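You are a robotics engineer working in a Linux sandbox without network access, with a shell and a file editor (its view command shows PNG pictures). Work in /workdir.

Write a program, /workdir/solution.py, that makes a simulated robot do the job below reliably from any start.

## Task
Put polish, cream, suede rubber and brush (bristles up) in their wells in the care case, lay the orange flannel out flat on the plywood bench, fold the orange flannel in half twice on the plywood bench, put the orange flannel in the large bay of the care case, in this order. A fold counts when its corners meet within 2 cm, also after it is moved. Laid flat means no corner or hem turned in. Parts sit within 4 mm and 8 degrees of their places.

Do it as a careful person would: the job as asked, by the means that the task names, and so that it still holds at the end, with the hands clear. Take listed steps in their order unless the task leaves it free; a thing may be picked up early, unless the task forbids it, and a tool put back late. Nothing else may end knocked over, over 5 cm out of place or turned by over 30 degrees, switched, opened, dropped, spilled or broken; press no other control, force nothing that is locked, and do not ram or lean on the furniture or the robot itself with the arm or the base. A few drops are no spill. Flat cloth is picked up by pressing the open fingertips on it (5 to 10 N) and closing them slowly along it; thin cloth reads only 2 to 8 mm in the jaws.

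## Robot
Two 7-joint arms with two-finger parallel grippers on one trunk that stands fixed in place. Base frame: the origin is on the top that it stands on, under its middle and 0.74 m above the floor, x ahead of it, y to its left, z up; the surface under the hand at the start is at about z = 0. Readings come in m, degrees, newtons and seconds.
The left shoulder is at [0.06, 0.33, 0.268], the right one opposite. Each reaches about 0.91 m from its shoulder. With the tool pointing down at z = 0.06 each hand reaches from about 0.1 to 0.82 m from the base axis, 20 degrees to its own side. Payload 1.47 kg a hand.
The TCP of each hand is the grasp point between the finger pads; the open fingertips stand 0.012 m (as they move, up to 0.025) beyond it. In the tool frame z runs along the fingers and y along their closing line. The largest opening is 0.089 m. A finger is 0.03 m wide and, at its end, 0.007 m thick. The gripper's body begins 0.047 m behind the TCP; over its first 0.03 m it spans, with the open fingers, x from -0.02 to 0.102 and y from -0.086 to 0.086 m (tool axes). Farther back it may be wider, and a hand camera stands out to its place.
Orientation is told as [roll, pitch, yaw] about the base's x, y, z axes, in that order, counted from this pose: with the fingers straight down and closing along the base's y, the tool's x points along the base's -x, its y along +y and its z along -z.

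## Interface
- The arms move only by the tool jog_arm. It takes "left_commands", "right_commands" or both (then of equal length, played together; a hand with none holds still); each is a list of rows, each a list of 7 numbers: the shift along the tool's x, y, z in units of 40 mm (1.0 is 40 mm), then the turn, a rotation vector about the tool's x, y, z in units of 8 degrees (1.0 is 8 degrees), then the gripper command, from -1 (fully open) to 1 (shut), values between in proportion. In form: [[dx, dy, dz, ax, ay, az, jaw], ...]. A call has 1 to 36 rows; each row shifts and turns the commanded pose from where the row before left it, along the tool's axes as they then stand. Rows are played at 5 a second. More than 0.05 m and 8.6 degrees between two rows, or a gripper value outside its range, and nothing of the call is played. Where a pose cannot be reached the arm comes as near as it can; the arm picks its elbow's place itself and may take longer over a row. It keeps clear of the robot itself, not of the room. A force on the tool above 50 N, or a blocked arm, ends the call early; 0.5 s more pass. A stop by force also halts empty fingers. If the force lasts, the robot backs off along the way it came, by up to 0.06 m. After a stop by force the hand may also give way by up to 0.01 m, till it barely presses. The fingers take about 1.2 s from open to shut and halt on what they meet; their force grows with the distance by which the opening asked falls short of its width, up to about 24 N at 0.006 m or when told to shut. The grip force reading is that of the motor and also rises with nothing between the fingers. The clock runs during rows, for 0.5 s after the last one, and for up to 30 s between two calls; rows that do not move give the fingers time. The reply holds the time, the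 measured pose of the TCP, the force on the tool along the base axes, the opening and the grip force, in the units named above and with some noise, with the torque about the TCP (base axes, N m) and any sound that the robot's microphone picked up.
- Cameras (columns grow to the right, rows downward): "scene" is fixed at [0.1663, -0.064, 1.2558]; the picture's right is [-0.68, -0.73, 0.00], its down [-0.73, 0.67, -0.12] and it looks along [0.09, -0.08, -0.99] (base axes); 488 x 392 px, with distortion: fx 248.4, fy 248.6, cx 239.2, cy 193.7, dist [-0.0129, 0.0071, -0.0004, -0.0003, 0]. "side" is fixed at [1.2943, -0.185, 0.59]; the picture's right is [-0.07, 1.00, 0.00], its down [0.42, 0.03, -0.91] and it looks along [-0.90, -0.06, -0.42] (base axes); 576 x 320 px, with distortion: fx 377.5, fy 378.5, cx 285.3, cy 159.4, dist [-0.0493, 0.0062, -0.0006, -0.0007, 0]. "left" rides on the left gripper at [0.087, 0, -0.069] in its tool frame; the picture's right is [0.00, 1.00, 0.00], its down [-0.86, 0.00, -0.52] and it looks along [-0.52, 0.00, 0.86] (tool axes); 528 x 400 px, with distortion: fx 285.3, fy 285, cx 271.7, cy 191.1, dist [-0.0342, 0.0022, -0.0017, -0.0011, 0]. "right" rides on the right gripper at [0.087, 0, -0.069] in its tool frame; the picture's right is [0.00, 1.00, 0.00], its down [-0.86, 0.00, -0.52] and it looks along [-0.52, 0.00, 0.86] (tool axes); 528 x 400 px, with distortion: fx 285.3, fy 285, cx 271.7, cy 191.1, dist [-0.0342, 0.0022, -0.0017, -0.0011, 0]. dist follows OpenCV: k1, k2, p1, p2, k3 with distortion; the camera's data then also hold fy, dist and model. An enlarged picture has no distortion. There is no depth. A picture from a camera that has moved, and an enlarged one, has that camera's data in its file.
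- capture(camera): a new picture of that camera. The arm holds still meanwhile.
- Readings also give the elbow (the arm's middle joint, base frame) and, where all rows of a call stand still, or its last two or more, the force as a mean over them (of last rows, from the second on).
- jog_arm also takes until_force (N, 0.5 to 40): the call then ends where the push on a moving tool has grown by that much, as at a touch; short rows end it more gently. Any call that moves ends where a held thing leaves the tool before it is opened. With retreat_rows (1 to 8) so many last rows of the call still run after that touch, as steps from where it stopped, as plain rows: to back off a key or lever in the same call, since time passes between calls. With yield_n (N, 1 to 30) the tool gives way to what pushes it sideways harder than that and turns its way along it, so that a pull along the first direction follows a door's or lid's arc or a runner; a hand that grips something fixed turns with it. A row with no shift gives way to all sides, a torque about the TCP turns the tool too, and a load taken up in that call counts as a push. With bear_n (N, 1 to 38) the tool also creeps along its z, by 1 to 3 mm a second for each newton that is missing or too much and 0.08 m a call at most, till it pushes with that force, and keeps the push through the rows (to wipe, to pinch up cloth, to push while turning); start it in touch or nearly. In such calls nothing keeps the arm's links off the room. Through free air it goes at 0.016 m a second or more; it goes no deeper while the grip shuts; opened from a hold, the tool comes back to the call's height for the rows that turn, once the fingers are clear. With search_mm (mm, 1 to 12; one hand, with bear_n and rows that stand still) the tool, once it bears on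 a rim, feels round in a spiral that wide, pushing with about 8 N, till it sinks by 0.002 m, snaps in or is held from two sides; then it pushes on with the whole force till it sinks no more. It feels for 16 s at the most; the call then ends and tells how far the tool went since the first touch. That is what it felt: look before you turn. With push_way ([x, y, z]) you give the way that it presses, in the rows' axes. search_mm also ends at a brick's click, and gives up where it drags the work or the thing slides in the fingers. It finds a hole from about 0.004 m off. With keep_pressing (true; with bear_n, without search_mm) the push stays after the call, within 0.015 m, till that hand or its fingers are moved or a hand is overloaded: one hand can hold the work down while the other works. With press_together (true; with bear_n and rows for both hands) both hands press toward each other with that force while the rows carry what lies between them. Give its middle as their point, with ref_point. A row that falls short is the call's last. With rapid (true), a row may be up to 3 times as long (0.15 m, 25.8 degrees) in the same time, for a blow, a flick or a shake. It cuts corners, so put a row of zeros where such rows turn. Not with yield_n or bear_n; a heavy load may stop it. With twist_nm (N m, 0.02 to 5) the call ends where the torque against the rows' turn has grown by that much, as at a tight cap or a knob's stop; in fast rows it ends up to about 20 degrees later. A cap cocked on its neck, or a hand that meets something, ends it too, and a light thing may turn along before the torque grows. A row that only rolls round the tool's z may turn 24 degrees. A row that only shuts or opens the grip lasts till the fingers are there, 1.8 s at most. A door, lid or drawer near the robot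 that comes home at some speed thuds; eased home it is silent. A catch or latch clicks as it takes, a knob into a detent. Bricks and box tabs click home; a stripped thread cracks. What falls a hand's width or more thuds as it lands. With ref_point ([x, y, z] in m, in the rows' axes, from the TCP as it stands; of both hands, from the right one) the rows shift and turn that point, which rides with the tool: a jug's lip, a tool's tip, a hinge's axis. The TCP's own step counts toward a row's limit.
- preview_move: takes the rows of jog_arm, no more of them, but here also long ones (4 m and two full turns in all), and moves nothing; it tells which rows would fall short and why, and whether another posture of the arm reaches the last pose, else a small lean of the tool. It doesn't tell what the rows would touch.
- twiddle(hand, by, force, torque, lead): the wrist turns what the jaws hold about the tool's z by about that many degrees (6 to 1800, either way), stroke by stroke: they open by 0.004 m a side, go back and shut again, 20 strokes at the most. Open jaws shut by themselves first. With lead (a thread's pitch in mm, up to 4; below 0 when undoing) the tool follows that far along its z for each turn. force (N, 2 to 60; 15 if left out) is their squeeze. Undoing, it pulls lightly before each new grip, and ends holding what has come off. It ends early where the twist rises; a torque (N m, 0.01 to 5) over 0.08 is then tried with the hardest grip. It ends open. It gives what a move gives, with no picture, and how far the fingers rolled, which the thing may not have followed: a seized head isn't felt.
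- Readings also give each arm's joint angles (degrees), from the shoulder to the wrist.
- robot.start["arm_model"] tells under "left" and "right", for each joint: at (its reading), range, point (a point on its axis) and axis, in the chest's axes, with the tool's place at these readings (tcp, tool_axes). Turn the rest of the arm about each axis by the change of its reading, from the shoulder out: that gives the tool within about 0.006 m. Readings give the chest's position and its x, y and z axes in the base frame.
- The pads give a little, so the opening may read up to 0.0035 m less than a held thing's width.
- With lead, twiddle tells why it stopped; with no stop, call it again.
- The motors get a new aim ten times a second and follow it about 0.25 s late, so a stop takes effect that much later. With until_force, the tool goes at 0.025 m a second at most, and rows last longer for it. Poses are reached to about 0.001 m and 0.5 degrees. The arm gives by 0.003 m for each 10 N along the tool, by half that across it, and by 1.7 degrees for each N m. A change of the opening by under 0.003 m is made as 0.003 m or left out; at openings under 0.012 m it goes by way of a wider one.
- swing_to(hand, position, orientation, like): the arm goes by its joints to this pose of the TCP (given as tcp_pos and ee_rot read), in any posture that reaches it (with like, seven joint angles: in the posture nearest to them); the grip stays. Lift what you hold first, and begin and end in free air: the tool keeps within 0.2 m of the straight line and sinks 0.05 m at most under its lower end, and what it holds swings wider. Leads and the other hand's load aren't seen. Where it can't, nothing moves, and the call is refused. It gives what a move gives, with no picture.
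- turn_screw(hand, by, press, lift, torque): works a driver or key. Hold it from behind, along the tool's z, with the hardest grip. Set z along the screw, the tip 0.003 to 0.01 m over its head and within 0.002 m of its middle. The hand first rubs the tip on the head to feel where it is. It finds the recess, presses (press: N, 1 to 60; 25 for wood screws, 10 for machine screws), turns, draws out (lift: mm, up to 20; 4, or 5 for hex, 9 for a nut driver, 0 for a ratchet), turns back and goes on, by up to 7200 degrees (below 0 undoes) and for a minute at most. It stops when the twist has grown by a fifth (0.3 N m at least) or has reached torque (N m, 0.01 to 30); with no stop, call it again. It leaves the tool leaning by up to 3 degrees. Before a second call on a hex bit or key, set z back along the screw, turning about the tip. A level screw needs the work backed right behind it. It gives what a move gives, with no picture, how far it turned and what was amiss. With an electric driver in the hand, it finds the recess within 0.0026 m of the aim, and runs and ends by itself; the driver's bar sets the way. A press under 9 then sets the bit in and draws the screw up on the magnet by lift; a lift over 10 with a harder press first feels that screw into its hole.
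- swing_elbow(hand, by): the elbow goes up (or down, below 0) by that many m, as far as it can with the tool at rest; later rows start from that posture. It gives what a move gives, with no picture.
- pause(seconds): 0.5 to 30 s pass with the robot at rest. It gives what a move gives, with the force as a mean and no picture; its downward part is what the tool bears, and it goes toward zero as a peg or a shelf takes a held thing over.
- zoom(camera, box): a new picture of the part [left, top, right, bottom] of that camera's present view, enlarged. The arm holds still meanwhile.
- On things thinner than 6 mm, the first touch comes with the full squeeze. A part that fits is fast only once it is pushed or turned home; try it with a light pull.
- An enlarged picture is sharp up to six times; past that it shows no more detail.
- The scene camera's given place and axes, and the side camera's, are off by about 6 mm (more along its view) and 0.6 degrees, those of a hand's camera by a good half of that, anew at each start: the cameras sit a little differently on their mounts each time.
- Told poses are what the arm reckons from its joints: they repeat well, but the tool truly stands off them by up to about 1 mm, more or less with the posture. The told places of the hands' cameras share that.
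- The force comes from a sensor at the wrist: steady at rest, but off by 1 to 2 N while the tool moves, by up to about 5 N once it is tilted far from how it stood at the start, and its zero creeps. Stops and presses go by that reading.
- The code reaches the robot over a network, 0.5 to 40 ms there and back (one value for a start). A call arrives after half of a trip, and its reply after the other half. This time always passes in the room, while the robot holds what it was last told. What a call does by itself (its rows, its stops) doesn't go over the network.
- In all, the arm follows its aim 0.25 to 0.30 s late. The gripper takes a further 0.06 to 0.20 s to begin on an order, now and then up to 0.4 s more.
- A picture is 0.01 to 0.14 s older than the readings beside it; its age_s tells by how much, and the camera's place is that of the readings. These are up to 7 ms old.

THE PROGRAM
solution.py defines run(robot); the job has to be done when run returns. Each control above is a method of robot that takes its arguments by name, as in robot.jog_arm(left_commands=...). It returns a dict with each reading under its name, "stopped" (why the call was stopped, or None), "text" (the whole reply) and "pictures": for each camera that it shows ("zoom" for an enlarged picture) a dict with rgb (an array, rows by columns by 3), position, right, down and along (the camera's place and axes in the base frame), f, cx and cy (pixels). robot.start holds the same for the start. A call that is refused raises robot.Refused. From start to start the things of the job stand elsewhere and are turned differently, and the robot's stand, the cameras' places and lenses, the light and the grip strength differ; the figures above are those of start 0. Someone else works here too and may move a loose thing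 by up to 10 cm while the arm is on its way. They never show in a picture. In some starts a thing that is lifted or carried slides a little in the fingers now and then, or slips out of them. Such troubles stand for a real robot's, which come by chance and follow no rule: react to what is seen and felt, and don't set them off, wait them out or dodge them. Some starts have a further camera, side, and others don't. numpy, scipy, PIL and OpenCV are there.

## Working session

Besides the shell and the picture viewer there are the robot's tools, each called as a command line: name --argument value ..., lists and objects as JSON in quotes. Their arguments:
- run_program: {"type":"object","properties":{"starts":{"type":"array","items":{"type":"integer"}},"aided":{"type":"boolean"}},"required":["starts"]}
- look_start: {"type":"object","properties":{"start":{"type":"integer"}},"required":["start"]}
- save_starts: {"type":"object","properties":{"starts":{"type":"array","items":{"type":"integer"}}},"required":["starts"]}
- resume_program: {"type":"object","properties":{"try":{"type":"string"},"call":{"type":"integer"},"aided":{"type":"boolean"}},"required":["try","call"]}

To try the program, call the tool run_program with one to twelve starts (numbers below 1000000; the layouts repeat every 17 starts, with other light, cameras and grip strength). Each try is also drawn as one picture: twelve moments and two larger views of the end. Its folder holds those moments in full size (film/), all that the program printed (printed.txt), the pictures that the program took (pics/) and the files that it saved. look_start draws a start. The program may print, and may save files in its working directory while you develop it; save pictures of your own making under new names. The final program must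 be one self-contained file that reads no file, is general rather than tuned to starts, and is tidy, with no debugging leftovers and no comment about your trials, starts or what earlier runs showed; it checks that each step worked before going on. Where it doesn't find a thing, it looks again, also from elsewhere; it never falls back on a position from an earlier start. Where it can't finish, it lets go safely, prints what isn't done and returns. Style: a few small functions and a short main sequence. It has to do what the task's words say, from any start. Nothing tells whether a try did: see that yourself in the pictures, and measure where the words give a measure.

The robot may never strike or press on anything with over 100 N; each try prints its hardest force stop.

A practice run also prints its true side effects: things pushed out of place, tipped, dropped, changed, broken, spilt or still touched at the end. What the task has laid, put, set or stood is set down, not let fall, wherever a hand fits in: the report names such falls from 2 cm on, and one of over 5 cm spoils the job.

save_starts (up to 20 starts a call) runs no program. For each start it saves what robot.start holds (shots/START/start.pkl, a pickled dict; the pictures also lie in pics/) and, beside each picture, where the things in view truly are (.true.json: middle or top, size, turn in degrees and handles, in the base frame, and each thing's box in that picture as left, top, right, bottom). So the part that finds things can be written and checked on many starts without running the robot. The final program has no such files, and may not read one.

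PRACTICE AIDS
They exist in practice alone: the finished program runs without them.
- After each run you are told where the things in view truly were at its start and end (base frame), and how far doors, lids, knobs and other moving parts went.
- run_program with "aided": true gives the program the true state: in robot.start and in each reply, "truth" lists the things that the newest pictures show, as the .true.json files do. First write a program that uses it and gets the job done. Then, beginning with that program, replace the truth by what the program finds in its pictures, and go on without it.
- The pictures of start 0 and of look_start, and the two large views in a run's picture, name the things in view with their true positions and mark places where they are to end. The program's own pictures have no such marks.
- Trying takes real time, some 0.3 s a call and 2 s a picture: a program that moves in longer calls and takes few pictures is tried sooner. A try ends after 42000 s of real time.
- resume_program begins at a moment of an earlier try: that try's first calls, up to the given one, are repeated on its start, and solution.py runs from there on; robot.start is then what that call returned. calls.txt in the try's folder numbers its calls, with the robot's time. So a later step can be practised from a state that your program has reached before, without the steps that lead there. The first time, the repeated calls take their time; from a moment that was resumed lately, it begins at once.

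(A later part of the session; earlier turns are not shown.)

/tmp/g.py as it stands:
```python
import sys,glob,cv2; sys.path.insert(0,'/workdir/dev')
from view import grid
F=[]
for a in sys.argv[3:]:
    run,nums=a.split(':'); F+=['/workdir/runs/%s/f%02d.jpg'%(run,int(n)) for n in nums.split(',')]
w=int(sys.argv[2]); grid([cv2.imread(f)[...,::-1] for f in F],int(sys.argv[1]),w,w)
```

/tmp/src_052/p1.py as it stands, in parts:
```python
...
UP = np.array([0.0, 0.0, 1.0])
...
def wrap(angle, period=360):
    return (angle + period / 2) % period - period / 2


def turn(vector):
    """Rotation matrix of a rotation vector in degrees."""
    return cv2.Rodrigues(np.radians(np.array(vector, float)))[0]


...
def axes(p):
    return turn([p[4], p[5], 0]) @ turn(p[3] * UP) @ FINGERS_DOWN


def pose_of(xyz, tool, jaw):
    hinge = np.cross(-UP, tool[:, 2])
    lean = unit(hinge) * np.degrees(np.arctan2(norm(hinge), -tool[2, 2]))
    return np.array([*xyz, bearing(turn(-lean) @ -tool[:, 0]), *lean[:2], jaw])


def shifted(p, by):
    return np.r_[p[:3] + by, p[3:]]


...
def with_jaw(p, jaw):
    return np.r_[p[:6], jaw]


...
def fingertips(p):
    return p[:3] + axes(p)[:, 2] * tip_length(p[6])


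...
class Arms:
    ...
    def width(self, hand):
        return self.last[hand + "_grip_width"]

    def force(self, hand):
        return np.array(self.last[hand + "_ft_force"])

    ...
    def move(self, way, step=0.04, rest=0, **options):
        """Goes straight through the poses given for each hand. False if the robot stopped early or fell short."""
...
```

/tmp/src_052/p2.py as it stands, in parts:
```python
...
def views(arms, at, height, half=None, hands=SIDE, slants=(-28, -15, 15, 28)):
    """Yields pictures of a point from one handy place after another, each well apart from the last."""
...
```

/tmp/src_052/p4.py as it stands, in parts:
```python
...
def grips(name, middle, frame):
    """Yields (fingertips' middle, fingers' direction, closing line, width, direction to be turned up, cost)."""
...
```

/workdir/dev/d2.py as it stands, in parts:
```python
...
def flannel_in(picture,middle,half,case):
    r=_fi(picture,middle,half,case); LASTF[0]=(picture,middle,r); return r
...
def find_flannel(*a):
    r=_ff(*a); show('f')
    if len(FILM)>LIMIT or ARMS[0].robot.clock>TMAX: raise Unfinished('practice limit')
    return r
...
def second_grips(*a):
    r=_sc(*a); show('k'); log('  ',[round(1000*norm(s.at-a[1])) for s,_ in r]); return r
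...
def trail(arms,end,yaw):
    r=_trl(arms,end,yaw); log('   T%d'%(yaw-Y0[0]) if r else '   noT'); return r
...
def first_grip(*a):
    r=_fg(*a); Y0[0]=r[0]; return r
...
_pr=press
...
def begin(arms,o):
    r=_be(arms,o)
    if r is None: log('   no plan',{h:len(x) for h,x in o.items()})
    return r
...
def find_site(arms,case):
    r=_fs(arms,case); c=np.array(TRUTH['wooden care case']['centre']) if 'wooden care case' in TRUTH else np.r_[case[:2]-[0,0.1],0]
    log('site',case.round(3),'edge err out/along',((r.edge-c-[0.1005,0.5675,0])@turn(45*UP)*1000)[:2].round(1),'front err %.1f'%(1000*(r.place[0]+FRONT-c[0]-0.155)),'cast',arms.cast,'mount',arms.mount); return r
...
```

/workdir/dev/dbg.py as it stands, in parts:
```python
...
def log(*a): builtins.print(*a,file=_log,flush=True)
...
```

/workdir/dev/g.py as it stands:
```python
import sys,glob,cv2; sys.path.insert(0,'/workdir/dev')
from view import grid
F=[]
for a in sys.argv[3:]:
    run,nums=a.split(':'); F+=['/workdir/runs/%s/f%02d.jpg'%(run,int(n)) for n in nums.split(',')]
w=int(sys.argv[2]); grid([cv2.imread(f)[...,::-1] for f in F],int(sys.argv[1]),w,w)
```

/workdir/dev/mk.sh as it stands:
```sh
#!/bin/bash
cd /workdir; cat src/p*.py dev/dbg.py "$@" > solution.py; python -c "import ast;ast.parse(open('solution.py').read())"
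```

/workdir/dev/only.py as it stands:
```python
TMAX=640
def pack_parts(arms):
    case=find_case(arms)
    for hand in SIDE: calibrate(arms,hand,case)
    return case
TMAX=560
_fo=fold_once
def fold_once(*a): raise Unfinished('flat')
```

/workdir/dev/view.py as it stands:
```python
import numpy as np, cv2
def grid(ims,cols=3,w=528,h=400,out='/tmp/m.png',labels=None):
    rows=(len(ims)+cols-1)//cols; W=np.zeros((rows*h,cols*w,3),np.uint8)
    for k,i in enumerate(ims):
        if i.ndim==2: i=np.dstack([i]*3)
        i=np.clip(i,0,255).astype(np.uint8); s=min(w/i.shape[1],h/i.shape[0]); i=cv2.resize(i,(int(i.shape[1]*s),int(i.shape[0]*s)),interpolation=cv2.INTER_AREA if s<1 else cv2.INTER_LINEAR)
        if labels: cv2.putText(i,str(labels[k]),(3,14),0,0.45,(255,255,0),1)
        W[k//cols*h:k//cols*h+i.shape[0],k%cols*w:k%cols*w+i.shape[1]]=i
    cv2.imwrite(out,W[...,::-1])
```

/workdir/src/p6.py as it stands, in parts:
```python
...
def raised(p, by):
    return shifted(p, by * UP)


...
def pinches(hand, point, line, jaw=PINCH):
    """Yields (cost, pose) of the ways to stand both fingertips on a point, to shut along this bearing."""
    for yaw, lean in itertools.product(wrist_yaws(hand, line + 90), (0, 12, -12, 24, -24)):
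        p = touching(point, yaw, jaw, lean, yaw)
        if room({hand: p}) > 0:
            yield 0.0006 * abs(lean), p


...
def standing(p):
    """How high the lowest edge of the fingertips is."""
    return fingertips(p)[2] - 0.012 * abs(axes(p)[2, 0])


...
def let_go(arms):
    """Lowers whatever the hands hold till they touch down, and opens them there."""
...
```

View /tmp/m.png

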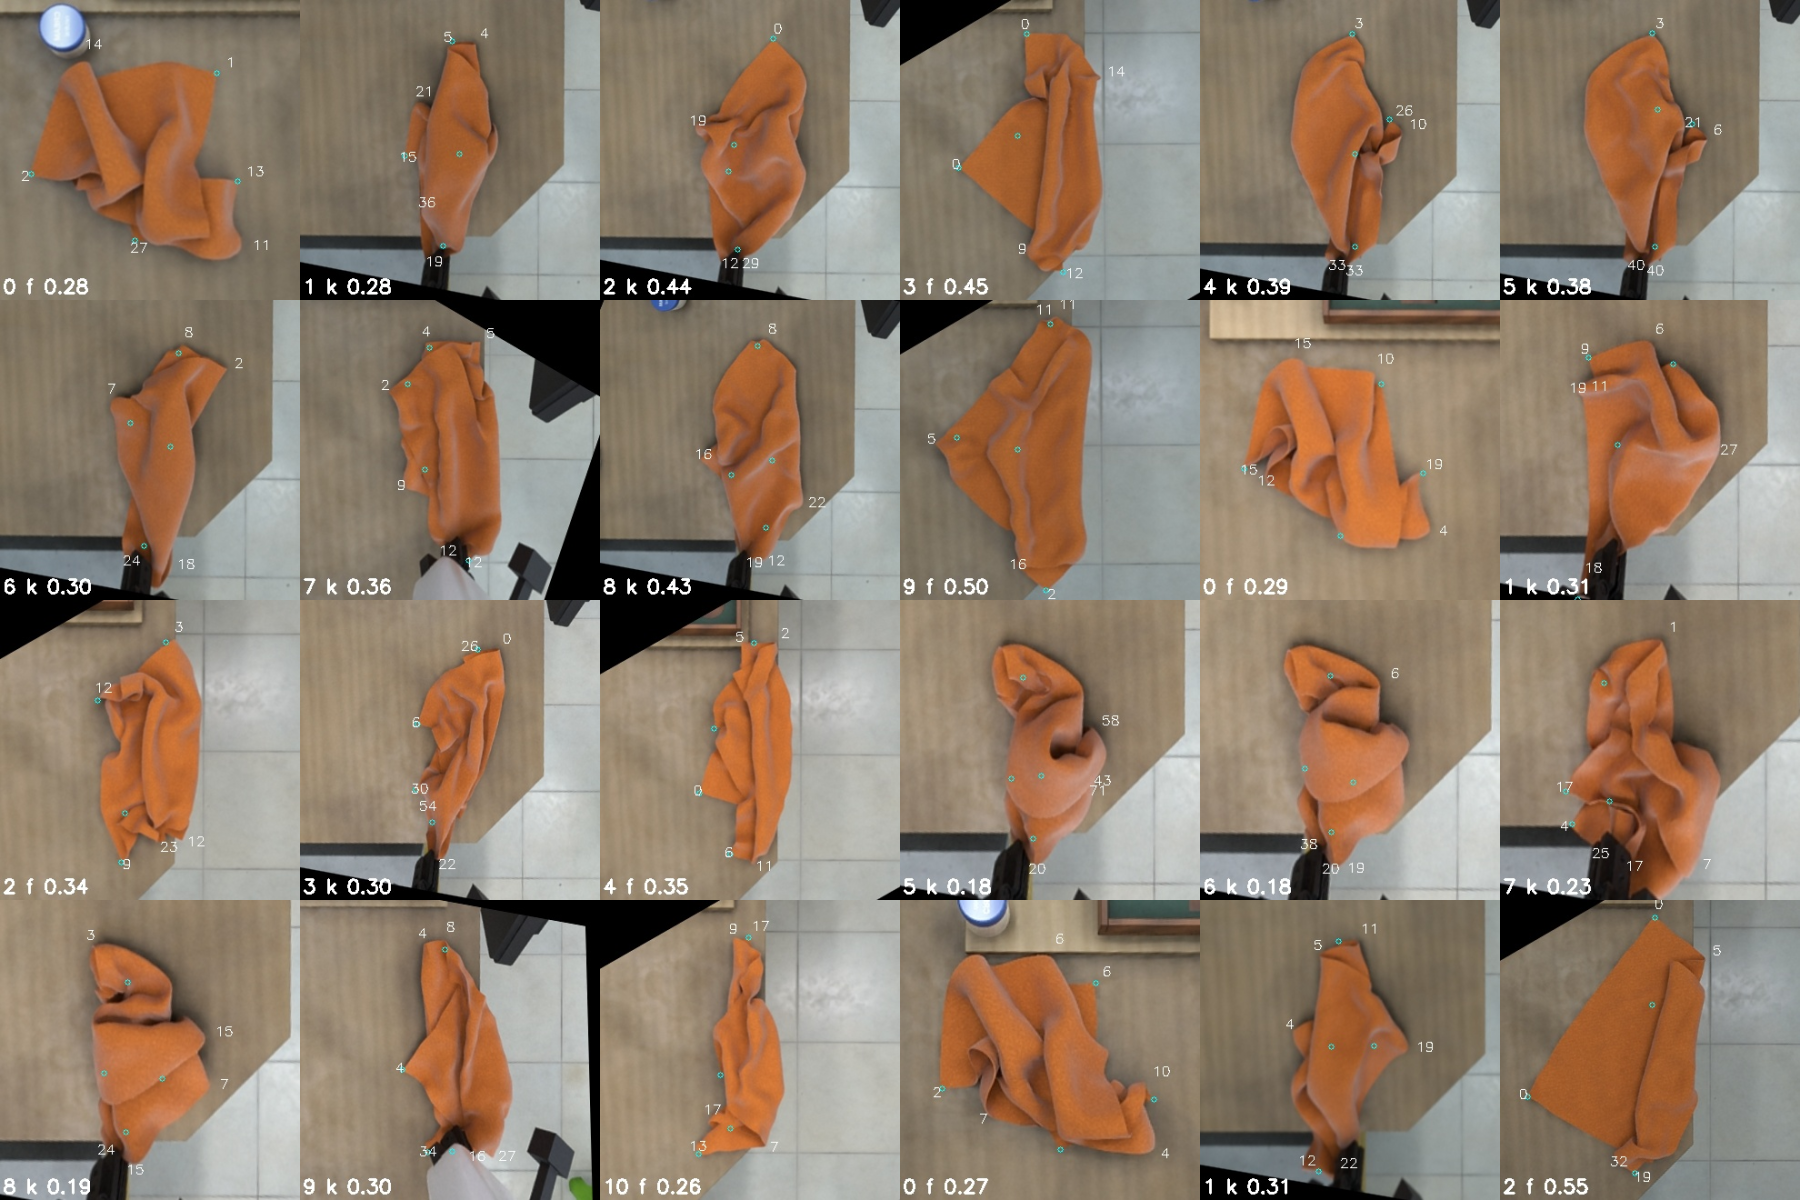

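```bash
cd /workdir && python dev/g.py 6 300 056_start20:2,4,6,8,10 056_start22:0,1,2,3,4,5,6,7,8 056_start25:0,1,2,3,4,5,6,7,8,9; for r in 04[5-9] 05[0-6]; do for d in runs/${r}_start*; do [ -f $d/log.txt ] && echo -n "$(basename $d): " && grep -A1 -E "^fold_once" $d/log.txt | grep -o "pinch l.*\|NOPINCH.*" | tr '\n' ' ' && echo; done; done 2>/dev/null | grep -v ": $" | cut -c1-150 | tail -50
```

```text
052_start0: pinch l=1.5 r=1.5 [2.4, 2.4] 
052_start1: pinch l=1.1 r=1.4 [2.3, 2.3] 
052_start13: pinch l=0.9 r=1.4 [2.4, 2.4] 
052_start14: pinch l=1.5 r=1.4 [2.4, 2.4] 
052_start4: pinch l=1.3 r=1.2 [2.9, 2.3] 
052_start7: pinch l=1.1 r=1.2 [2.9, 2.3] 
055_start10: pinch l=1.3 r=1.1 [2.4, 2.4] 
055_start12: pinch l=1.1 r=1.2 [2.4, 2.9] 
055_start15: pinch l=1.3 r=1.6 [2.3, 2.3] 
055_start6: pinch l=1.3 r=1.1 [2.4, 2.4] 
```

View /tmp/m.png

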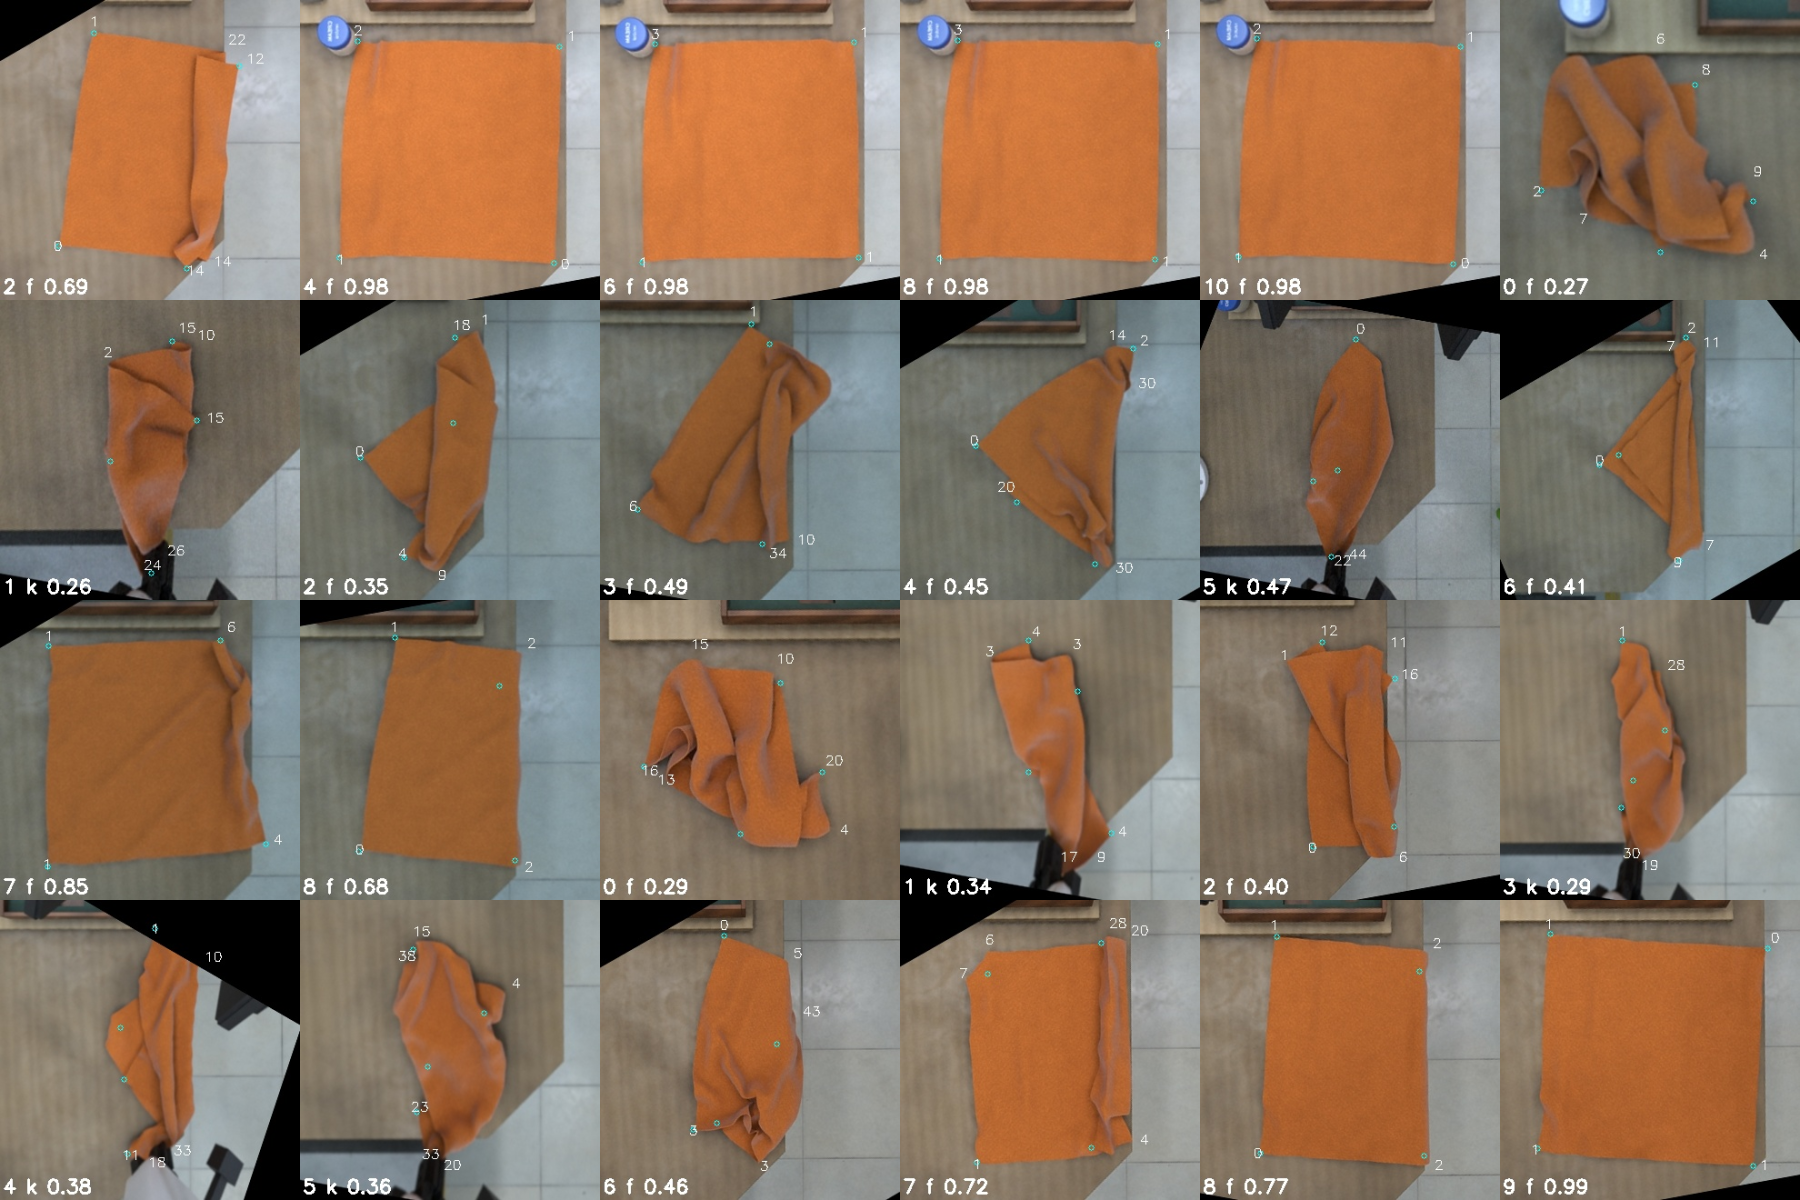

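```bash
cd /workdir && cp -r src /tmp/src_056 && cat > dev/y1.py <<'EOF'
def torque(arms,h): return np.array(arms.last[h+'_wrist_torque'])
def test_pinch(arms,spot,jaw0,force,level,tag):
    ways=begin(arms,{'right':[(c,[raised(p,0.08),p,raised(p,0.05)]) for c,p in pinches('right',spot.at,spot.into,jaw0)]})
    if not ways: return
    p=ways['right'][1]; h='right'
    arms.move({h:raised(p,0.04)},rest=3); t0,f0=torque(arms,h),arms.force(h)
    _pr(arms,{h:p},6)
    def off():
        f=arms.force(h)-f0; return 1000*float((torque(arms,h)-t0)@np.cross(axes(arms.at[h])[:,1],UP))/max(f[2],1),f[2]
    es=[off()[0]]; z=1000*standing(arms.at[h])
    if level:
        for _ in range(3):
            if abs(es[-1])<9: break
            q=arms.at[h]; R=turn(-np.sign(es[-1])*2.5*np.cross(axes(q)[:,1],UP))@axes(q)
            n=pose_of(q[:3],R,q[6]); n[3]=q[3]+wrap(n[3]-q[3]); n=shifted(n,fingertips(q)-fingertips(n))
            arms.move({h:n},rest=4,bear_n=6); es.append(off()[0])
    jaws=[jaw0,*np.linspace(jaw0,0.009,int(jaw0/0.006)),0,0,0]
    arms.move({h:[with_jaw(arms.at[h],j) for j in jaws]},bear_n=force); w=arms.width(h)
    log('TP',tag,'z %.1f'%z,'e',np.round(es).tolist(),'w %.1f'%(1000*w))
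    arms.move({h:[with_jaw(arms.at[h],j) for j in jaws[::-1]]},bear_n=5)
    arms.move({h:raised(arms.at[h],0.05)},step=0.015)
def pack_flannel(arms,case):
    site=find_site(arms,case); flannel=find_flannel(arms,case,site.place)
    end=np.array([0.37,site.place[1]+0.235,0]); yaw,_=first_grip(arms,flannel,end)
    V=[('base',0.034,7,0),('f10',0.034,10,0),('wide',0.056,9,0),('level',0.034,8,1)]
    k=int(abs(arms.robot.start['left_tcp_pos'][0])*1e4+abs(arms.robot.start['pictures']['scene']['position'][0])*1e4)
    spot=site.place+[-0.01,0.05,0.002]
    for rnd,spin in enumerate((0,90,0)):
        trail(arms,end,yaw+spin) or trail(arms,end,yaw)
        picture=next(views(arms,spot,0.4,0.23,slants=(0,-15,15,-28,28)),None); flannel=flannel_in(picture,spot,0.25,case)
        held=fingertips(arms.at['left']); grips=second_grips(flannel,held,True)[-2:]
        for i in range(4):
            if len(grips)>i%2:
                v=V[(k+i+rnd*(1+i//2*2))%4]; test_pinch(arms,grips[i%2][0],*v[1:],'%s %d'%(v[0],i//2))
    let_go(arms)
EOF
dev/mk.sh dev/d2.py dev/only.py dev/y1.py
```

```text
(no output)
```

run_program --starts '[3,5,8,11,12,15,6,10,20,22,25,13]' --aided true

```text
start 3: the program ran to its end; ended at 388 s after 221 calls; force stops 0; side effects: none; picture: runs/057_start3/film.png
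truly, at the start (base frame, m): red polish tin middle [0.222, -0.315, 0.025], turned 90.0 degrees; blue cream jar middle [0.247, 0.051, 0.021], turned 90.0 degrees; shoe brush middle [0.222, -0.195, 0.028], turned 90.0 degrees; grey suede rubber middle [0.209, -0.022, 0.024], turned -93.0 degrees; orange flannel middle [0.318, 0.18, 0.018], its own corners [[0.406, 0.188, 0.001], [0.308, 0.244, 0.002], [0.21, 0.181, 0.002], [0.386, 0.085, 0.002]], 28% lying open; plywood bench top [0.152, -0.21, 0.0], turned 90.0 degrees; large bay of the care case top [0.392, -0.232, 0.017], turned 90.0 degrees; wooden care case middle [0.392, -0.16, 0.027], turned 90.0 degrees; care kit board middle [0.337, -0.16, 0.006], turned 90.0 degrees
truly, at the end (base frame, m): red polish tin middle [0.222, -0.315, 0.025], turned 90.0 degrees; blue cream jar middle [0.247, 0.051, 0.021], turned 90.0 degrees; shoe brush middle [0.222, -0.195, 0.028], turned 90.0 degrees; grey suede rubber middle [0.209, -0.022, 0.024], turned -93.0 degrees; orange flannel middle [0.378, 0.317, 0.012], its own corners [[0.303, 0.311, 0.008], [0.351, 0.172, 0.01], [0.405, 0.25, 0.001], [0.391, 0.479, -0.002]], 30% lying open; plywood bench top [0.152, -0.21, 0.0], turned 90.0 degrees; large bay of the care case top [0.392, -0.232, 0.017], turned 90.0 degrees; near heel margin middle [0.166, 0.673, 0.186], turned to 77.1 degrees (shut 0.0, open 80.0); near waist margin middle [0.17, 0.726, 0.186], turned to 75.9 degrees (shut 0.0, open 80.0); far heel margin middle [0.108, 0.673, 0.186], turned to 74.5 degrees (shut 0.0, open 80.0); near ball margin middle [0.176, 0.779, 0.187], turned to 77.9 degrees (shut 0.0, open 80.0); far waist margin middle [0.104, 0.726, 0.186], turned to 74.1 degrees (shut 0.0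, open 80.0); far ball margin middle [0.1, 0.779, 0.186], turned to 76.6 degrees (shut 0.0, open 80.0)
truly, parts that move: near heel margin turns from 0 (shut) to 80 (open) degrees: 77.1 at the start, 77.1 to 77.1 on the way, 77.1 at the end; near waist margin turns from 0 (shut) to 80 (open) degrees: 75.9 at the start, 75.9 to 75.9 on the way, 75.9 at the end; far heel margin turns from 0 (shut) to 80 (open) degrees: 74.5 at the start, 74.5 to 74.5 on the way, 74.5 at the end; near ball margin turns from 0 (shut) to 80 (open) degrees: 77.9 at the start, 77.9 to 77.9 on the way, 77.9 at the end; far waist margin turns from 0 (shut) to 80 (open) degrees: 74.1 at the start, 74.1 to 74.1 on the way, 74.1 at the end; far ball margin turns from 0 (shut) to 80 (open) degrees: 76.6 at the start, 76.6 to 76.6 on the way, 76.6 at the end

start 5: the program ran to its end; ended at 413 s after 230 calls; force stops 0; side effects: none; picture: runs/057_start5/film.png
truly, at the start (base frame, m): red polish tin middle [0.222, -0.315, 0.025], turned 90.0 degrees; blue cream jar middle [0.188, -0.003, 0.033], turned -89.0 degrees; shoe brush middle [0.222, -0.195, 0.028], turned 90.0 degrees; grey suede rubber middle [0.152, -0.08, 0.02], turned -146.0 degrees; orange flannel middle [0.249, 0.14, 0.021], its own corners [[0.339, 0.163, 0.001], [0.253, 0.209, 0.002], [0.144, 0.153, 0.001], [0.285, 0.056, 0.004]], 27% lying open; plywood bench top [0.152, -0.21, 0.0], turned 90.0 degrees; large bay of the care case top [0.392, -0.232, 0.017], turned 90.0 degrees; wooden care case middle [0.392, -0.16, 0.027], turned 90.0 degrees; care kit board middle [0.337, -0.16, 0.006], turned 90.0 degrees
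truly, at the end (base frame, m): red polish tin middle [0.222, -0.315, 0.025], turned 90.0 degrees; blue cream jar middle [0.188, -0.003, 0.033], turned -89.0 degrees; shoe brush middle [0.222, -0.195, 0.028], turned 90.0 degrees; grey suede rubber middle [0.152, -0.08, 0.02], turned -146.0 degrees; orange flannel middle [0.357, 0.322, 0.014], its own corners [[0.312, 0.316, 0.008], [0.327, 0.182, 0.004], [0.365, 0.337, 0.001], [0.334, 0.453, 0.04]], 30% lying open; plywood bench top [0.152, -0.21, 0.0], turned 90.0 degrees; large bay of the care case top [0.392, -0.232, 0.017], turned 90.0 degrees; near heel margin middle [0.166, 0.673, 0.186], turned to 77.1 degrees (shut 0.0, open 80.0); near waist margin middle [0.17, 0.726, 0.186], turned to 75.9 degrees (shut 0.0, open 80.0); far heel margin middle [0.108, 0.673, 0.186], turned to 74.5 degrees (shut 0.0, open 80.0); near ball margin middle [0.176, 0.779, 0.187], turned to 77.9 degrees (shut 0.0, open 80.0); far waist margin middle [0.104, 0.726, 0.186], turned to 74.1 degrees (shut 0.0, open 80.0); far ball margin middle [0.1, 0.779, 0.186], turned to 76.6 degrees (shut 0.0, open 80.0)
truly, parts that move: near heel margin turns from 0 (shut) to 80 (open) degrees: 77.1 at the start, 77.1 to 77.1 on the way, 77.1 at the end; near waist margin turns from 0 (shut) to 80 (open) degrees: 75.9 at the start, 75.9 to 75.9 on the way, 75.9 at the end; far heel margin turns from 0 (shut) to 80 (open) degrees: 74.5 at the start, 74.5 to 74.5 on the way, 74.5 at the end; near ball margin turns from 0 (shut) to 80 (open) degrees: 77.9 at the start, 77.9 to 77.9 on the way, 77.9 at the end; far waist margin turns from 0 (shut) to 80 (open) degrees: 74.1 at the start, 74.1 to 74.1 on the way, 74.1 at the end; far ball margin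 turns from 0 (shut) to 80 (open) degrees: 76.6 at the start, 76.6 to 76.6 on the way, 76.6 at the end

start 8: the program ran to its end; ended at 434 s after 252 calls; force stops 0; side effects: none; picture: runs/057_start8/film.png
truly, at the start (base frame, m): red polish tin middle [0.222, -0.315, 0.025], turned 90.0 degrees; blue cream jar middle [0.194, -0.041, 0.033], turned 144.0 degrees; shoe brush middle [0.222, -0.195, 0.028], turned 90.0 degrees; grey suede rubber middle [0.158, -0.124, 0.021], turned -170.0 degrees; orange flannel middle [0.305, 0.166, 0.017], its own corners [[0.391, 0.169, 0.007], [0.304, 0.236, 0.002], [0.202, 0.164, 0.006], [0.347, 0.075, 0.005]], 29% lying open; plywood bench top [0.152, -0.21, 0.0], turned 90.0 degrees; large bay of the care case top [0.392, -0.232, 0.017], turned 90.0 degrees; wooden care case middle [0.392, -0.16, 0.027], turned 90.0 degrees; care kit board middle [0.337, -0.16, 0.006], turned 90.0 degrees
truly, at the end (base frame, m): red polish tin middle [0.222, -0.315, 0.025], turned 90.0 degrees; blue cream jar middle [0.194, -0.041, 0.033], turned 144.0 degrees; shoe brush middle [0.222, -0.195, 0.028], turned 90.0 degrees; grey suede rubber middle [0.158, -0.124, 0.021], turned -170.0 degrees; orange flannel middle [0.328, 0.336, 0.009], its own corners [[0.336, 0.195, 0.001], [0.361, 0.305, 0.002], [0.379, 0.409, 0.004], [0.344, 0.381, 0.001]], 31% lying open; plywood bench top [0.152, -0.21, 0.0], turned 90.0 degrees; large bay of the care case top [0.392, -0.232, 0.017], turned 90.0 degrees; near heel margin middle [0.166, 0.673, 0.186], turned to 77.1 degrees (shut 0.0, open 80.0); near waist margin middle [0.17, 0.726, 0.186], turned to 75.9 degrees (shut 0.0, open 80.0); far heel margin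 middle [0.108, 0.673, 0.186], turned to 74.5 degrees (shut 0.0, open 80.0)
truly, parts that move: near heel margin turns from 0 (shut) to 80 (open) degrees: 77.1 at the start, 77.1 to 77.1 on the way, 77.1 at the end; near waist margin turns from 0 (shut) to 80 (open) degrees: 75.9 at the start, 75.9 to 75.9 on the way, 75.9 at the end; far heel margin turns from 0 (shut) to 80 (open) degrees: 74.5 at the start, 74.5 to 74.5 on the way, 74.5 at the end

start 11: the program ran to its end; ended at 400 s after 221 calls; force stops 0; side effects: none; picture: runs/057_start11/film.png
truly, at the start (base frame, m): red polish tin middle [0.222, -0.315, 0.025], turned 90.0 degrees; blue cream jar middle [0.13, -0.108, 0.021], turned -84.0 degrees; shoe brush middle [0.222, -0.195, 0.028], turned 90.0 degrees; grey suede rubber middle [0.125, -0.019, 0.012], turned 5.0 degrees; orange flannel middle [0.381, 0.199, 0.017], its own corners [[0.472, 0.214, 0.001], [0.364, 0.272, 0.002], [0.271, 0.184, 0.001], [0.473, 0.125, 0.003]], 32% lying open; plywood bench top [0.152, -0.21, 0.0], turned 90.0 degrees; large bay of the care case top [0.392, -0.232, 0.017], turned 90.0 degrees; wooden care case middle [0.392, -0.16, 0.027], turned 90.0 degrees; care kit board middle [0.337, -0.16, 0.006], turned 90.0 degrees
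truly, at the end (base frame, m): red polish tin middle [0.222, -0.315, 0.025], turned 90.0 degrees; blue cream jar middle [0.13, -0.108, 0.021], turned -84.0 degrees; shoe brush middle [0.222, -0.195, 0.028], turned 90.0 degrees; grey suede rubber middle [0.125, -0.019, 0.012], turned 5.0 degrees; orange flannel middle [0.393, 0.293, 0.014], its own corners [[0.356, 0.332, 0.001], [0.438, 0.118, 0.006], [0.342, 0.313, 0.003], [0.382, 0.456, 0.001]], 41% lying open; plywood bench top [0.152, -0.21, 0.0], turned 90.0 degrees; large bay of the care case top [0.392, -0.232, 0.017], turned 90.0 degrees

start 12: the program ran to its end; ended at 402 s after 227 calls; force stops 0; side effects: none; picture: runs/057_start12/film.png
truly, at the start (base frame, m): red polish tin middle [0.222, -0.315, 0.025], turned 90.0 degrees; blue cream jar middle [0.147, -0.031, 0.026], turned 64.0 degrees; shoe brush middle [0.199, -0.164, 0.028], turned 166.0 degrees; grey suede rubber middle [0.141, 0.04, 0.012], turned 168.0 degrees; orange flannel middle [0.282, 0.147, 0.019], its own corners [[0.37, 0.157, 0.001], [0.267, 0.213, 0.002], [0.181, 0.149, 0.003], [0.359, 0.062, 0.004]], 29% lying open; plywood bench top [0.152, -0.21, 0.0], turned 90.0 degrees; large bay of the care case top [0.392, -0.232, 0.017], turned 90.0 degrees; wooden care case middle [0.392, -0.16, 0.027], turned 90.0 degrees; care kit board middle [0.337, -0.16, 0.006], turned 90.0 degrees
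truly, at the end (base frame, m): red polish tin middle [0.222, -0.315, 0.025], turned 90.0 degrees; blue cream jar middle [0.147, -0.031, 0.026], turned 64.0 degrees; shoe brush middle [0.199, -0.164, 0.028], turned 166.0 degrees; grey suede rubber middle [0.141, 0.04, 0.012], turned 168.0 degrees; orange flannel middle [0.356, 0.292, 0.01], its own corners [[0.278, 0.34, 0.001], [0.341, 0.093, 0.001], [0.394, 0.358, 0.001], [0.362, 0.472, 0.001]], 48% lying open; plywood bench top [0.152, -0.21, 0.0], turned 90.0 degrees; large bay of the care case top [0.392, -0.232, 0.017], turned 90.0 degrees; near heel margin middle [0.166, 0.673, 0.186], turned to 77.1 degrees (shut 0.0, open 80.0); near waist margin middle [0.17, 0.726, 0.186], turned to 75.9 degrees (shut 0.0, open 80.0); far heel margin middle [0.108, 0.673, 0.186], turned to 74.5 degrees (shut 0.0, open 80.0); near ball margin middle [0.176, 0.779, 0.187], turned to 77.9 degrees (shut 0.0, open 80.0); far waist margin middle [0.104, 0.726, 0.186], turned to 74.1 degrees (shut 0.0, open 80.0); far ball margin middle [0.1, 0.779, 0.186], turned to 76.6 degrees (shut 0.0, open 80.0)
truly, parts that move: near heel margin turns from 0 (shut) to 80 (open) degrees: 77.1 at the start, 77.1 to 77.1 on the way, 77.1 at the end; near waist margin turns from 0 (shut) to 80 (open) degrees: 75.9 at the start, 75.9 to 75.9 on the way, 75.9 at the end; far heel margin turns from 0 (shut) to 80 (open) degrees: 74.5 at the start, 74.5 to 74.5 on the way, 74.5 at the end; near ball margin turns from 0 (shut) to 80 (open) degrees: 77.9 at the start, 77.9 to 77.9 on the way, 77.9 at the end; far waist margin turns from 0 (shut) to 80 (open) degrees: 74.1 at the start, 74.1 to 74.1 on the way, 74.1 at the end; far ball margin turns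 from 0 (shut) to 80 (open) degrees: 76.6 at the start, 76.6 to 76.6 on the way, 76.6 at the end

start 15: the program ran to its end; ended at 460 s after 270 calls; force stops 0; side effects: none; picture: runs/057_start15/film.png
truly, at the start (base frame, m): red polish tin middle [0.222, -0.315, 0.025], turned 90.0 degrees; blue cream jar middle [0.176, 0.072, 0.021], turned 153.0 degrees; shoe brush middle [0.222, -0.195, 0.028], turned 90.0 degrees; grey suede rubber middle [0.158, -0.056, 0.021], turned -136.0 degrees; orange flannel middle [0.287, 0.219, 0.02], its own corners [[0.368, 0.234, 0.005], [0.283, 0.296, 0.002], [0.268, 0.214, 0.044], [0.347, 0.147, 0.004]], 22% lying open; plywood bench top [0.152, -0.21, 0.0], turned 90.0 degrees; large bay of the care case top [0.392, -0.232, 0.017], turned 90.0 degrees; wooden care case middle [0.392, -0.16, 0.027], turned 90.0 degrees; care kit board middle [0.337, -0.16, 0.006], turned 90.0 degrees
truly, at the end (base frame, m): red polish tin middle [0.222, -0.315, 0.025], turned 90.0 degrees; blue cream jar middle [0.176, 0.072, 0.021], turned 153.0 degrees; shoe brush middle [0.222, -0.195, 0.028], turned 90.0 degrees; grey suede rubber middle [0.158, -0.056, 0.021], turned -136.0 degrees; orange flannel middle [0.379, 0.334, 0.014], its own corners [[0.372, 0.147, 0.004], [0.392, 0.355, 0.002], [0.39, 0.427, 0.02], [0.33, 0.296, 0.043]], 32% lying open; plywood bench top [0.152, -0.21, 0.0], turned 90.0 degrees; large bay of the care case top [0.392, -0.232, 0.017], turned 90.0 degrees

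start 6: the program ran to its end; ended at 397 s after 224 calls; force stops 0; side effects: none; picture: runs/057_start6/film.png
truly, at the start (base frame, m): red polish tin middle [0.222, -0.315, 0.025], turned 90.0 degrees; blue cream jar middle [0.138, 0.018, 0.021], turned 156.0 degrees; shoe brush middle [0.222, -0.195, 0.028], turned 90.0 degrees; grey suede rubber middle [0.138, -0.055, 0.016], turned -90.0 degrees; orange flannel middle [0.274, 0.186, 0.016], its own corners [[0.365, 0.192, 0.001], [0.273, 0.252, 0.002], [0.18, 0.205, 0.01], [0.352, 0.089, 0.003]], 30% lying open; plywood bench top [0.152, -0.21, 0.0], turned 90.0 degrees; large bay of the care case top [0.392, -0.232, 0.017], turned 90.0 degrees; wooden care case middle [0.392, -0.16, 0.027], turned 90.0 degrees; care kit board middle [0.337, -0.16, 0.006], turned 90.0 degrees
truly, at the end (base frame, m): red polish tin middle [0.222, -0.315, 0.025], turned 90.0 degrees; blue cream jar middle [0.138, 0.018, 0.021], turned 156.0 degrees; shoe brush middle [0.222, -0.195, 0.028], turned 90.0 degrees; grey suede rubber middle [0.138, -0.055, 0.016], turned -90.0 degrees; orange flannel middle [0.385, 0.281, 0.011], its own corners [[0.309, 0.273, 0.001], [0.365, 0.127, 0.002], [0.426, 0.204, 0.004], [0.362, 0.46, 0.001]], 31% lying open; plywood bench top [0.152, -0.21, 0.0], turned 90.0 degrees; large bay of the care case top [0.392, -0.232, 0.017], turned 90.0 degrees

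start 10: the program ran to its end; ended at 393 s after 235 calls; force stops 0; side effects: none; picture: runs/057_start10/film.png
truly, at the start (base frame, m): red polish tin middle [0.222, -0.315, 0.025], turned 90.0 degrees; blue cream jar middle [0.209, 0.079, 0.02], turned -178.0 degrees; shoe brush middle [0.222, -0.195, 0.028], turned 90.0 degrees; grey suede rubber middle [0.153, -0.123, 0.02], turned -165.0 degrees; orange flannel middle [0.304, 0.206, 0.018], its own corners [[0.373, 0.253, 0.001], [0.268, 0.269, 0.002], [0.21, 0.138, 0.001], [0.411, 0.174, 0.004]], 32% lying open; large bay of the care case top [0.392, -0.233, 0.017], turned 90.0 degrees; wooden care case middle [0.392, -0.16, 0.027], turned 90.0 degrees; care kit board middle [0.337, -0.16, 0.006], turned 90.0 degrees
truly, at the end (base frame, m): red polish tin middle [0.222, -0.315, 0.025], turned 90.0 degrees; blue cream jar middle [0.209, 0.079, 0.02], turned -178.0 degrees; shoe brush middle [0.222, -0.195, 0.028], turned 90.0 degrees; grey suede rubber middle [0.153, -0.123, 0.02], turned -165.0 degrees; orange flannel middle [0.379, 0.28, 0.008], its own corners [[0.36, 0.072, 0.005], [0.374, 0.309, 0.001], [0.38, 0.471, 0.001], [0.312, 0.273, 0.006]], 50% lying open; plywood bench top [0.152, -0.21, 0.0], turned 90.0 degrees; large bay of the care case top [0.392, -0.233, 0.017], turned 90.0 degrees; near waist margin middle [0.17, 0.726, 0.186], turned to 75.9 degrees (shut 0.0, open 80.0)
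truly, parts that move: near waist margin turns from 0 (shut) to 80 (open) degrees: 75.9 at the start, 75.9 to 75.9 on the way, 75.9 at the end

start 20: the program ran to its end; ended at 410 s after 225 calls; force stops 0; side effects: none; picture: runs/057_start20/film.png
truly, at the start (base frame, m): red polish tin middle [0.222, -0.315, 0.025], turned 90.0 degrees; blue cream jar middle [0.247, 0.051, 0.021], turned 90.0 degrees; shoe brush middle [0.222, -0.195, 0.028], turned 90.0 degrees; grey suede rubber middle [0.209, -0.022, 0.024], turned -93.0 degrees; orange flannel middle [0.318, 0.18, 0.018], its own corners [[0.406, 0.188, 0.001], [0.308, 0.244, 0.002], [0.21, 0.181, 0.002], [0.386, 0.085, 0.002]], 28% lying open; plywood bench top [0.152, -0.21, 0.0], turned 90.0 degrees; large bay of the care case top [0.392, -0.232, 0.017], turned 90.0 degrees; wooden care case middle [0.392, -0.16, 0.027], turned 90.0 degrees; care kit board middle [0.337, -0.16, 0.006], turned 90.0 degrees
truly, at the end (base frame, m): red polish tin middle [0.222, -0.315, 0.025], turned 90.0 degrees; blue cream jar middle [0.247, 0.051, 0.021], turned 90.0 degrees; shoe brush middle [0.222, -0.195, 0.028], turned 90.0 degrees; grey suede rubber middle [0.209, -0.022, 0.024], turned -93.0 degrees; orange flannel middle [0.378, 0.292, 0.01], its own corners [[0.36, 0.347, 0.001], [0.396, 0.106, 0.005], [0.362, 0.298, 0.001], [0.381, 0.46, 0.001]], 51% lying open; plywood bench top [0.152, -0.21, 0.0], turned 90.0 degrees; large bay of the care case top [0.392, -0.232, 0.017], turned 90.0 degrees; near heel margin middle [0.166, 0.673, 0.186], turned to 77.1 degrees (shut 0.0, open 80.0); far heel margin middle [0.108, 0.673, 0.186], turned to 74.5 degrees (shut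 0.0, open 80.0)
truly, parts that move: near heel margin turns from 0 (shut) to 80 (open) degrees: 77.1 at the start, 77.1 to 77.1 on the way, 77.1 at the end; far heel margin turns from 0 (shut) to 80 (open) degrees: 74.5 at the start, 74.5 to 74.5 on the way, 74.5 at the end

start 22: the program ran to its end; ended at 443 s after 246 calls; force stops 0; side effects: none; picture: runs/057_start22/film.png
truly, at the start (base frame, m): red polish tin middle [0.222, -0.315, 0.025], turned 90.0 degrees; blue cream jar middle [0.188, -0.003, 0.033], turned -89.0 degrees; shoe brush middle [0.222, -0.195, 0.028], turned 90.0 degrees; grey suede rubber middle [0.152, -0.08, 0.02], turned -146.0 degrees; orange flannel middle [0.249, 0.14, 0.021], its own corners [[0.339, 0.163, 0.001], [0.253, 0.209, 0.002], [0.144, 0.153, 0.001], [0.285, 0.056, 0.004]], 27% lying open; plywood bench top [0.152, -0.21, 0.0], turned 90.0 degrees; large bay of the care case top [0.392, -0.232, 0.017], turned 90.0 degrees; wooden care case middle [0.392, -0.16, 0.027], turned 90.0 degrees; care kit board middle [0.337, -0.16, 0.006], turned 90.0 degrees
truly, at the end (base frame, m): red polish tin middle [0.222, -0.315, 0.025], turned 90.0 degrees; blue cream jar middle [0.188, -0.003, 0.033], turned -89.0 degrees; shoe brush middle [0.222, -0.195, 0.028], turned 90.0 degrees; grey suede rubber middle [0.152, -0.08, 0.02], turned -146.0 degrees; orange flannel middle [0.362, 0.324, 0.013], its own corners [[0.305, 0.323, 0.001], [0.394, 0.146, 0.004], [0.358, 0.352, 0.001], [0.338, 0.479, -0.015]], 46% lying open; plywood bench top [0.152, -0.21, 0.0], turned 90.0 degrees; large bay of the care case top [0.392, -0.233, 0.017], turned 90.0 degrees; far heel margin middle [0.108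, 0.673, 0.186], turned to 74.5 degrees (shut 0.0, open 80.0)
truly, parts that move: far heel margin turns from 0 (shut) to 80 (open) degrees: 74.5 at the start, 74.5 to 74.5 on the way, 74.5 at the end

start 25: the program ran to its end; ended at 431 s after 249 calls; force stops 0; side effects: none; picture: runs/057_start25/film.png
truly, at the start (base frame, m): red polish tin middle [0.222, -0.315, 0.025], turned 90.0 degrees; blue cream jar middle [0.194, -0.041, 0.033], turned 144.0 degrees; shoe brush middle [0.222, -0.195, 0.028], turned 90.0 degrees; grey suede rubber middle [0.158, -0.124, 0.021], turned -170.0 degrees; orange flannel middle [0.305, 0.166, 0.017], its own corners [[0.391, 0.169, 0.007], [0.304, 0.236, 0.002], [0.202, 0.164, 0.006], [0.347, 0.075, 0.005]], 29% lying open; plywood bench top [0.152, -0.21, 0.0], turned 90.0 degrees; large bay of the care case top [0.392, -0.232, 0.017], turned 90.0 degrees; wooden care case middle [0.392, -0.16, 0.027], turned 90.0 degrees; care kit board middle [0.337, -0.16, 0.006], turned 90.0 degrees
truly, at the end (base frame, m): red polish tin middle [0.222, -0.315, 0.025], turned 90.0 degrees; blue cream jar middle [0.194, -0.041, 0.033], turned 144.0 degrees; shoe brush middle [0.222, -0.195, 0.028], turned 90.0 degrees; grey suede rubber middle [0.158, -0.124, 0.021], turned -170.0 degrees; orange flannel middle [0.347, 0.357, 0.013], its own corners [[0.338, 0.191, 0.002], [0.356, 0.302, 0.001], [0.403, 0.441, 0.001], [0.347, 0.409, 0.001]], 30% lying open; plywood bench top [0.152, -0.21, 0.0], turned 90.0 degrees; large bay of the care case top [0.392, -0.232, 0.017], turned 90.0 degrees; near heel margin middle [0.166, 0.673, 0.186], turned to 77.1 degrees (shut 0.0, open 80.0); far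 heel margin middle [0.108, 0.673, 0.186], turned to 74.5 degrees (shut 0.0, open 80.0)
truly, parts that move: near heel margin turns from 0 (shut) to 80 (open) degrees: 77.1 at the start, 77.1 to 77.1 on the way, 77.1 at the end; far heel margin turns from 0 (shut) to 80 (open) degrees: 74.5 at the start, 74.5 to 74.5 on the way, 74.5 at the end

start 13: the program ran to its end; ended at 418 s after 229 calls; force stops 0; side effects: none; picture: runs/057_start13/film.png
truly, at the start (base frame, m): red polish tin middle [0.222, -0.315, 0.025], turned 90.0 degrees; blue cream jar middle [0.169, 0.05, 0.021], turned 166.0 degrees; shoe brush middle [0.152, -0.149, 0.026], turned 6.0 degrees; grey suede rubber middle [0.183, -0.081, 0.024], turned -15.0 degrees; orange flannel middle [0.259, 0.144, 0.019], its own corners [[0.339, 0.167, 0.001], [0.255, 0.222, 0.002], [0.184, 0.15, 0.048], [0.342, 0.073, 0.005]], 24% lying open; plywood bench top [0.152, -0.21, 0.0], turned 90.0 degrees; large bay of the care case top [0.392, -0.232, 0.017], turned 90.0 degrees; wooden care case middle [0.392, -0.16, 0.027], turned 90.0 degrees; care kit board middle [0.337, -0.16, 0.006], turned 90.0 degrees
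truly, at the end (base frame, m): red polish tin middle [0.222, -0.315, 0.025], turned 90.0 degrees; blue cream jar middle [0.169, 0.05, 0.021], turned 166.0 degrees; shoe brush middle [0.152, -0.149, 0.026], turned 6.0 degrees; grey suede rubber middle [0.183, -0.081, 0.024], turned -15.0 degrees; orange flannel middle [0.377, 0.284, 0.009], its own corners [[0.324, 0.322, 0.001], [0.412, 0.093, 0.002], [0.368, 0.286, 0.001], [0.347, 0.441, 0.001]], 54% lying open; plywood bench top [0.152, -0.21, 0.0], turned 90.0 degrees; large bay of the care case top [0.392, -0.232, 0.017], turned 90.0 degrees; near heel margin middle [0.166, 0.673, 0.186], turned to 77.1 degrees (shut 0.0, open 80.0); near waist margin middle [0.17, 0.726, 0.186], turned to 75.9 degrees (shut 0.0, open 80.0); far heel margin middle [0.108, 0.673, 0.186], turned to 74.5 degrees (shut 0.0, open 80.0); near ball margin middle [0.176, 0.779, 0.187], turned to 77.9 degrees (shut 0.0, open 80.0); far waist margin middle [0.104, 0.726, 0.186], turned to 74.1 degrees (shut 0.0, open 80.0); far ball margin middle [0.1, 0.779, 0.186], turned to 76.6 degrees (shut 0.0, open 80.0)
truly, parts that move: near heel margin turns from 0 (shut) to 80 (open) degrees: 77.1 at the start, 77.1 to 77.1 on the way, 77.1 at the end; near waist margin turns from 0 (shut) to 80 (open) degrees: 75.9 at the start, 75.9 to 75.9 on the way, 75.9 at the end; far heel margin turns from 0 (shut) to 80 (open) degrees: 74.5 at the start, 74.5 to 74.5 on the way, 74.5 at the end; near ball margin turns from 0 (shut) to 80 (open) degrees: 77.9 at the start, 77.9 to 77.9 on the way, 77.9 at the end; far waist margin turns from 0 (shut) to 80 (open) degrees: 74.1 at the start, 74.1 to 74.1 on the way, 74.1 at the end; far ball margin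 turns from 0 (shut) to 80 (open) degrees: 76.6 at the start, 76.6 to 76.6 on the way, 76.6 at the end
```

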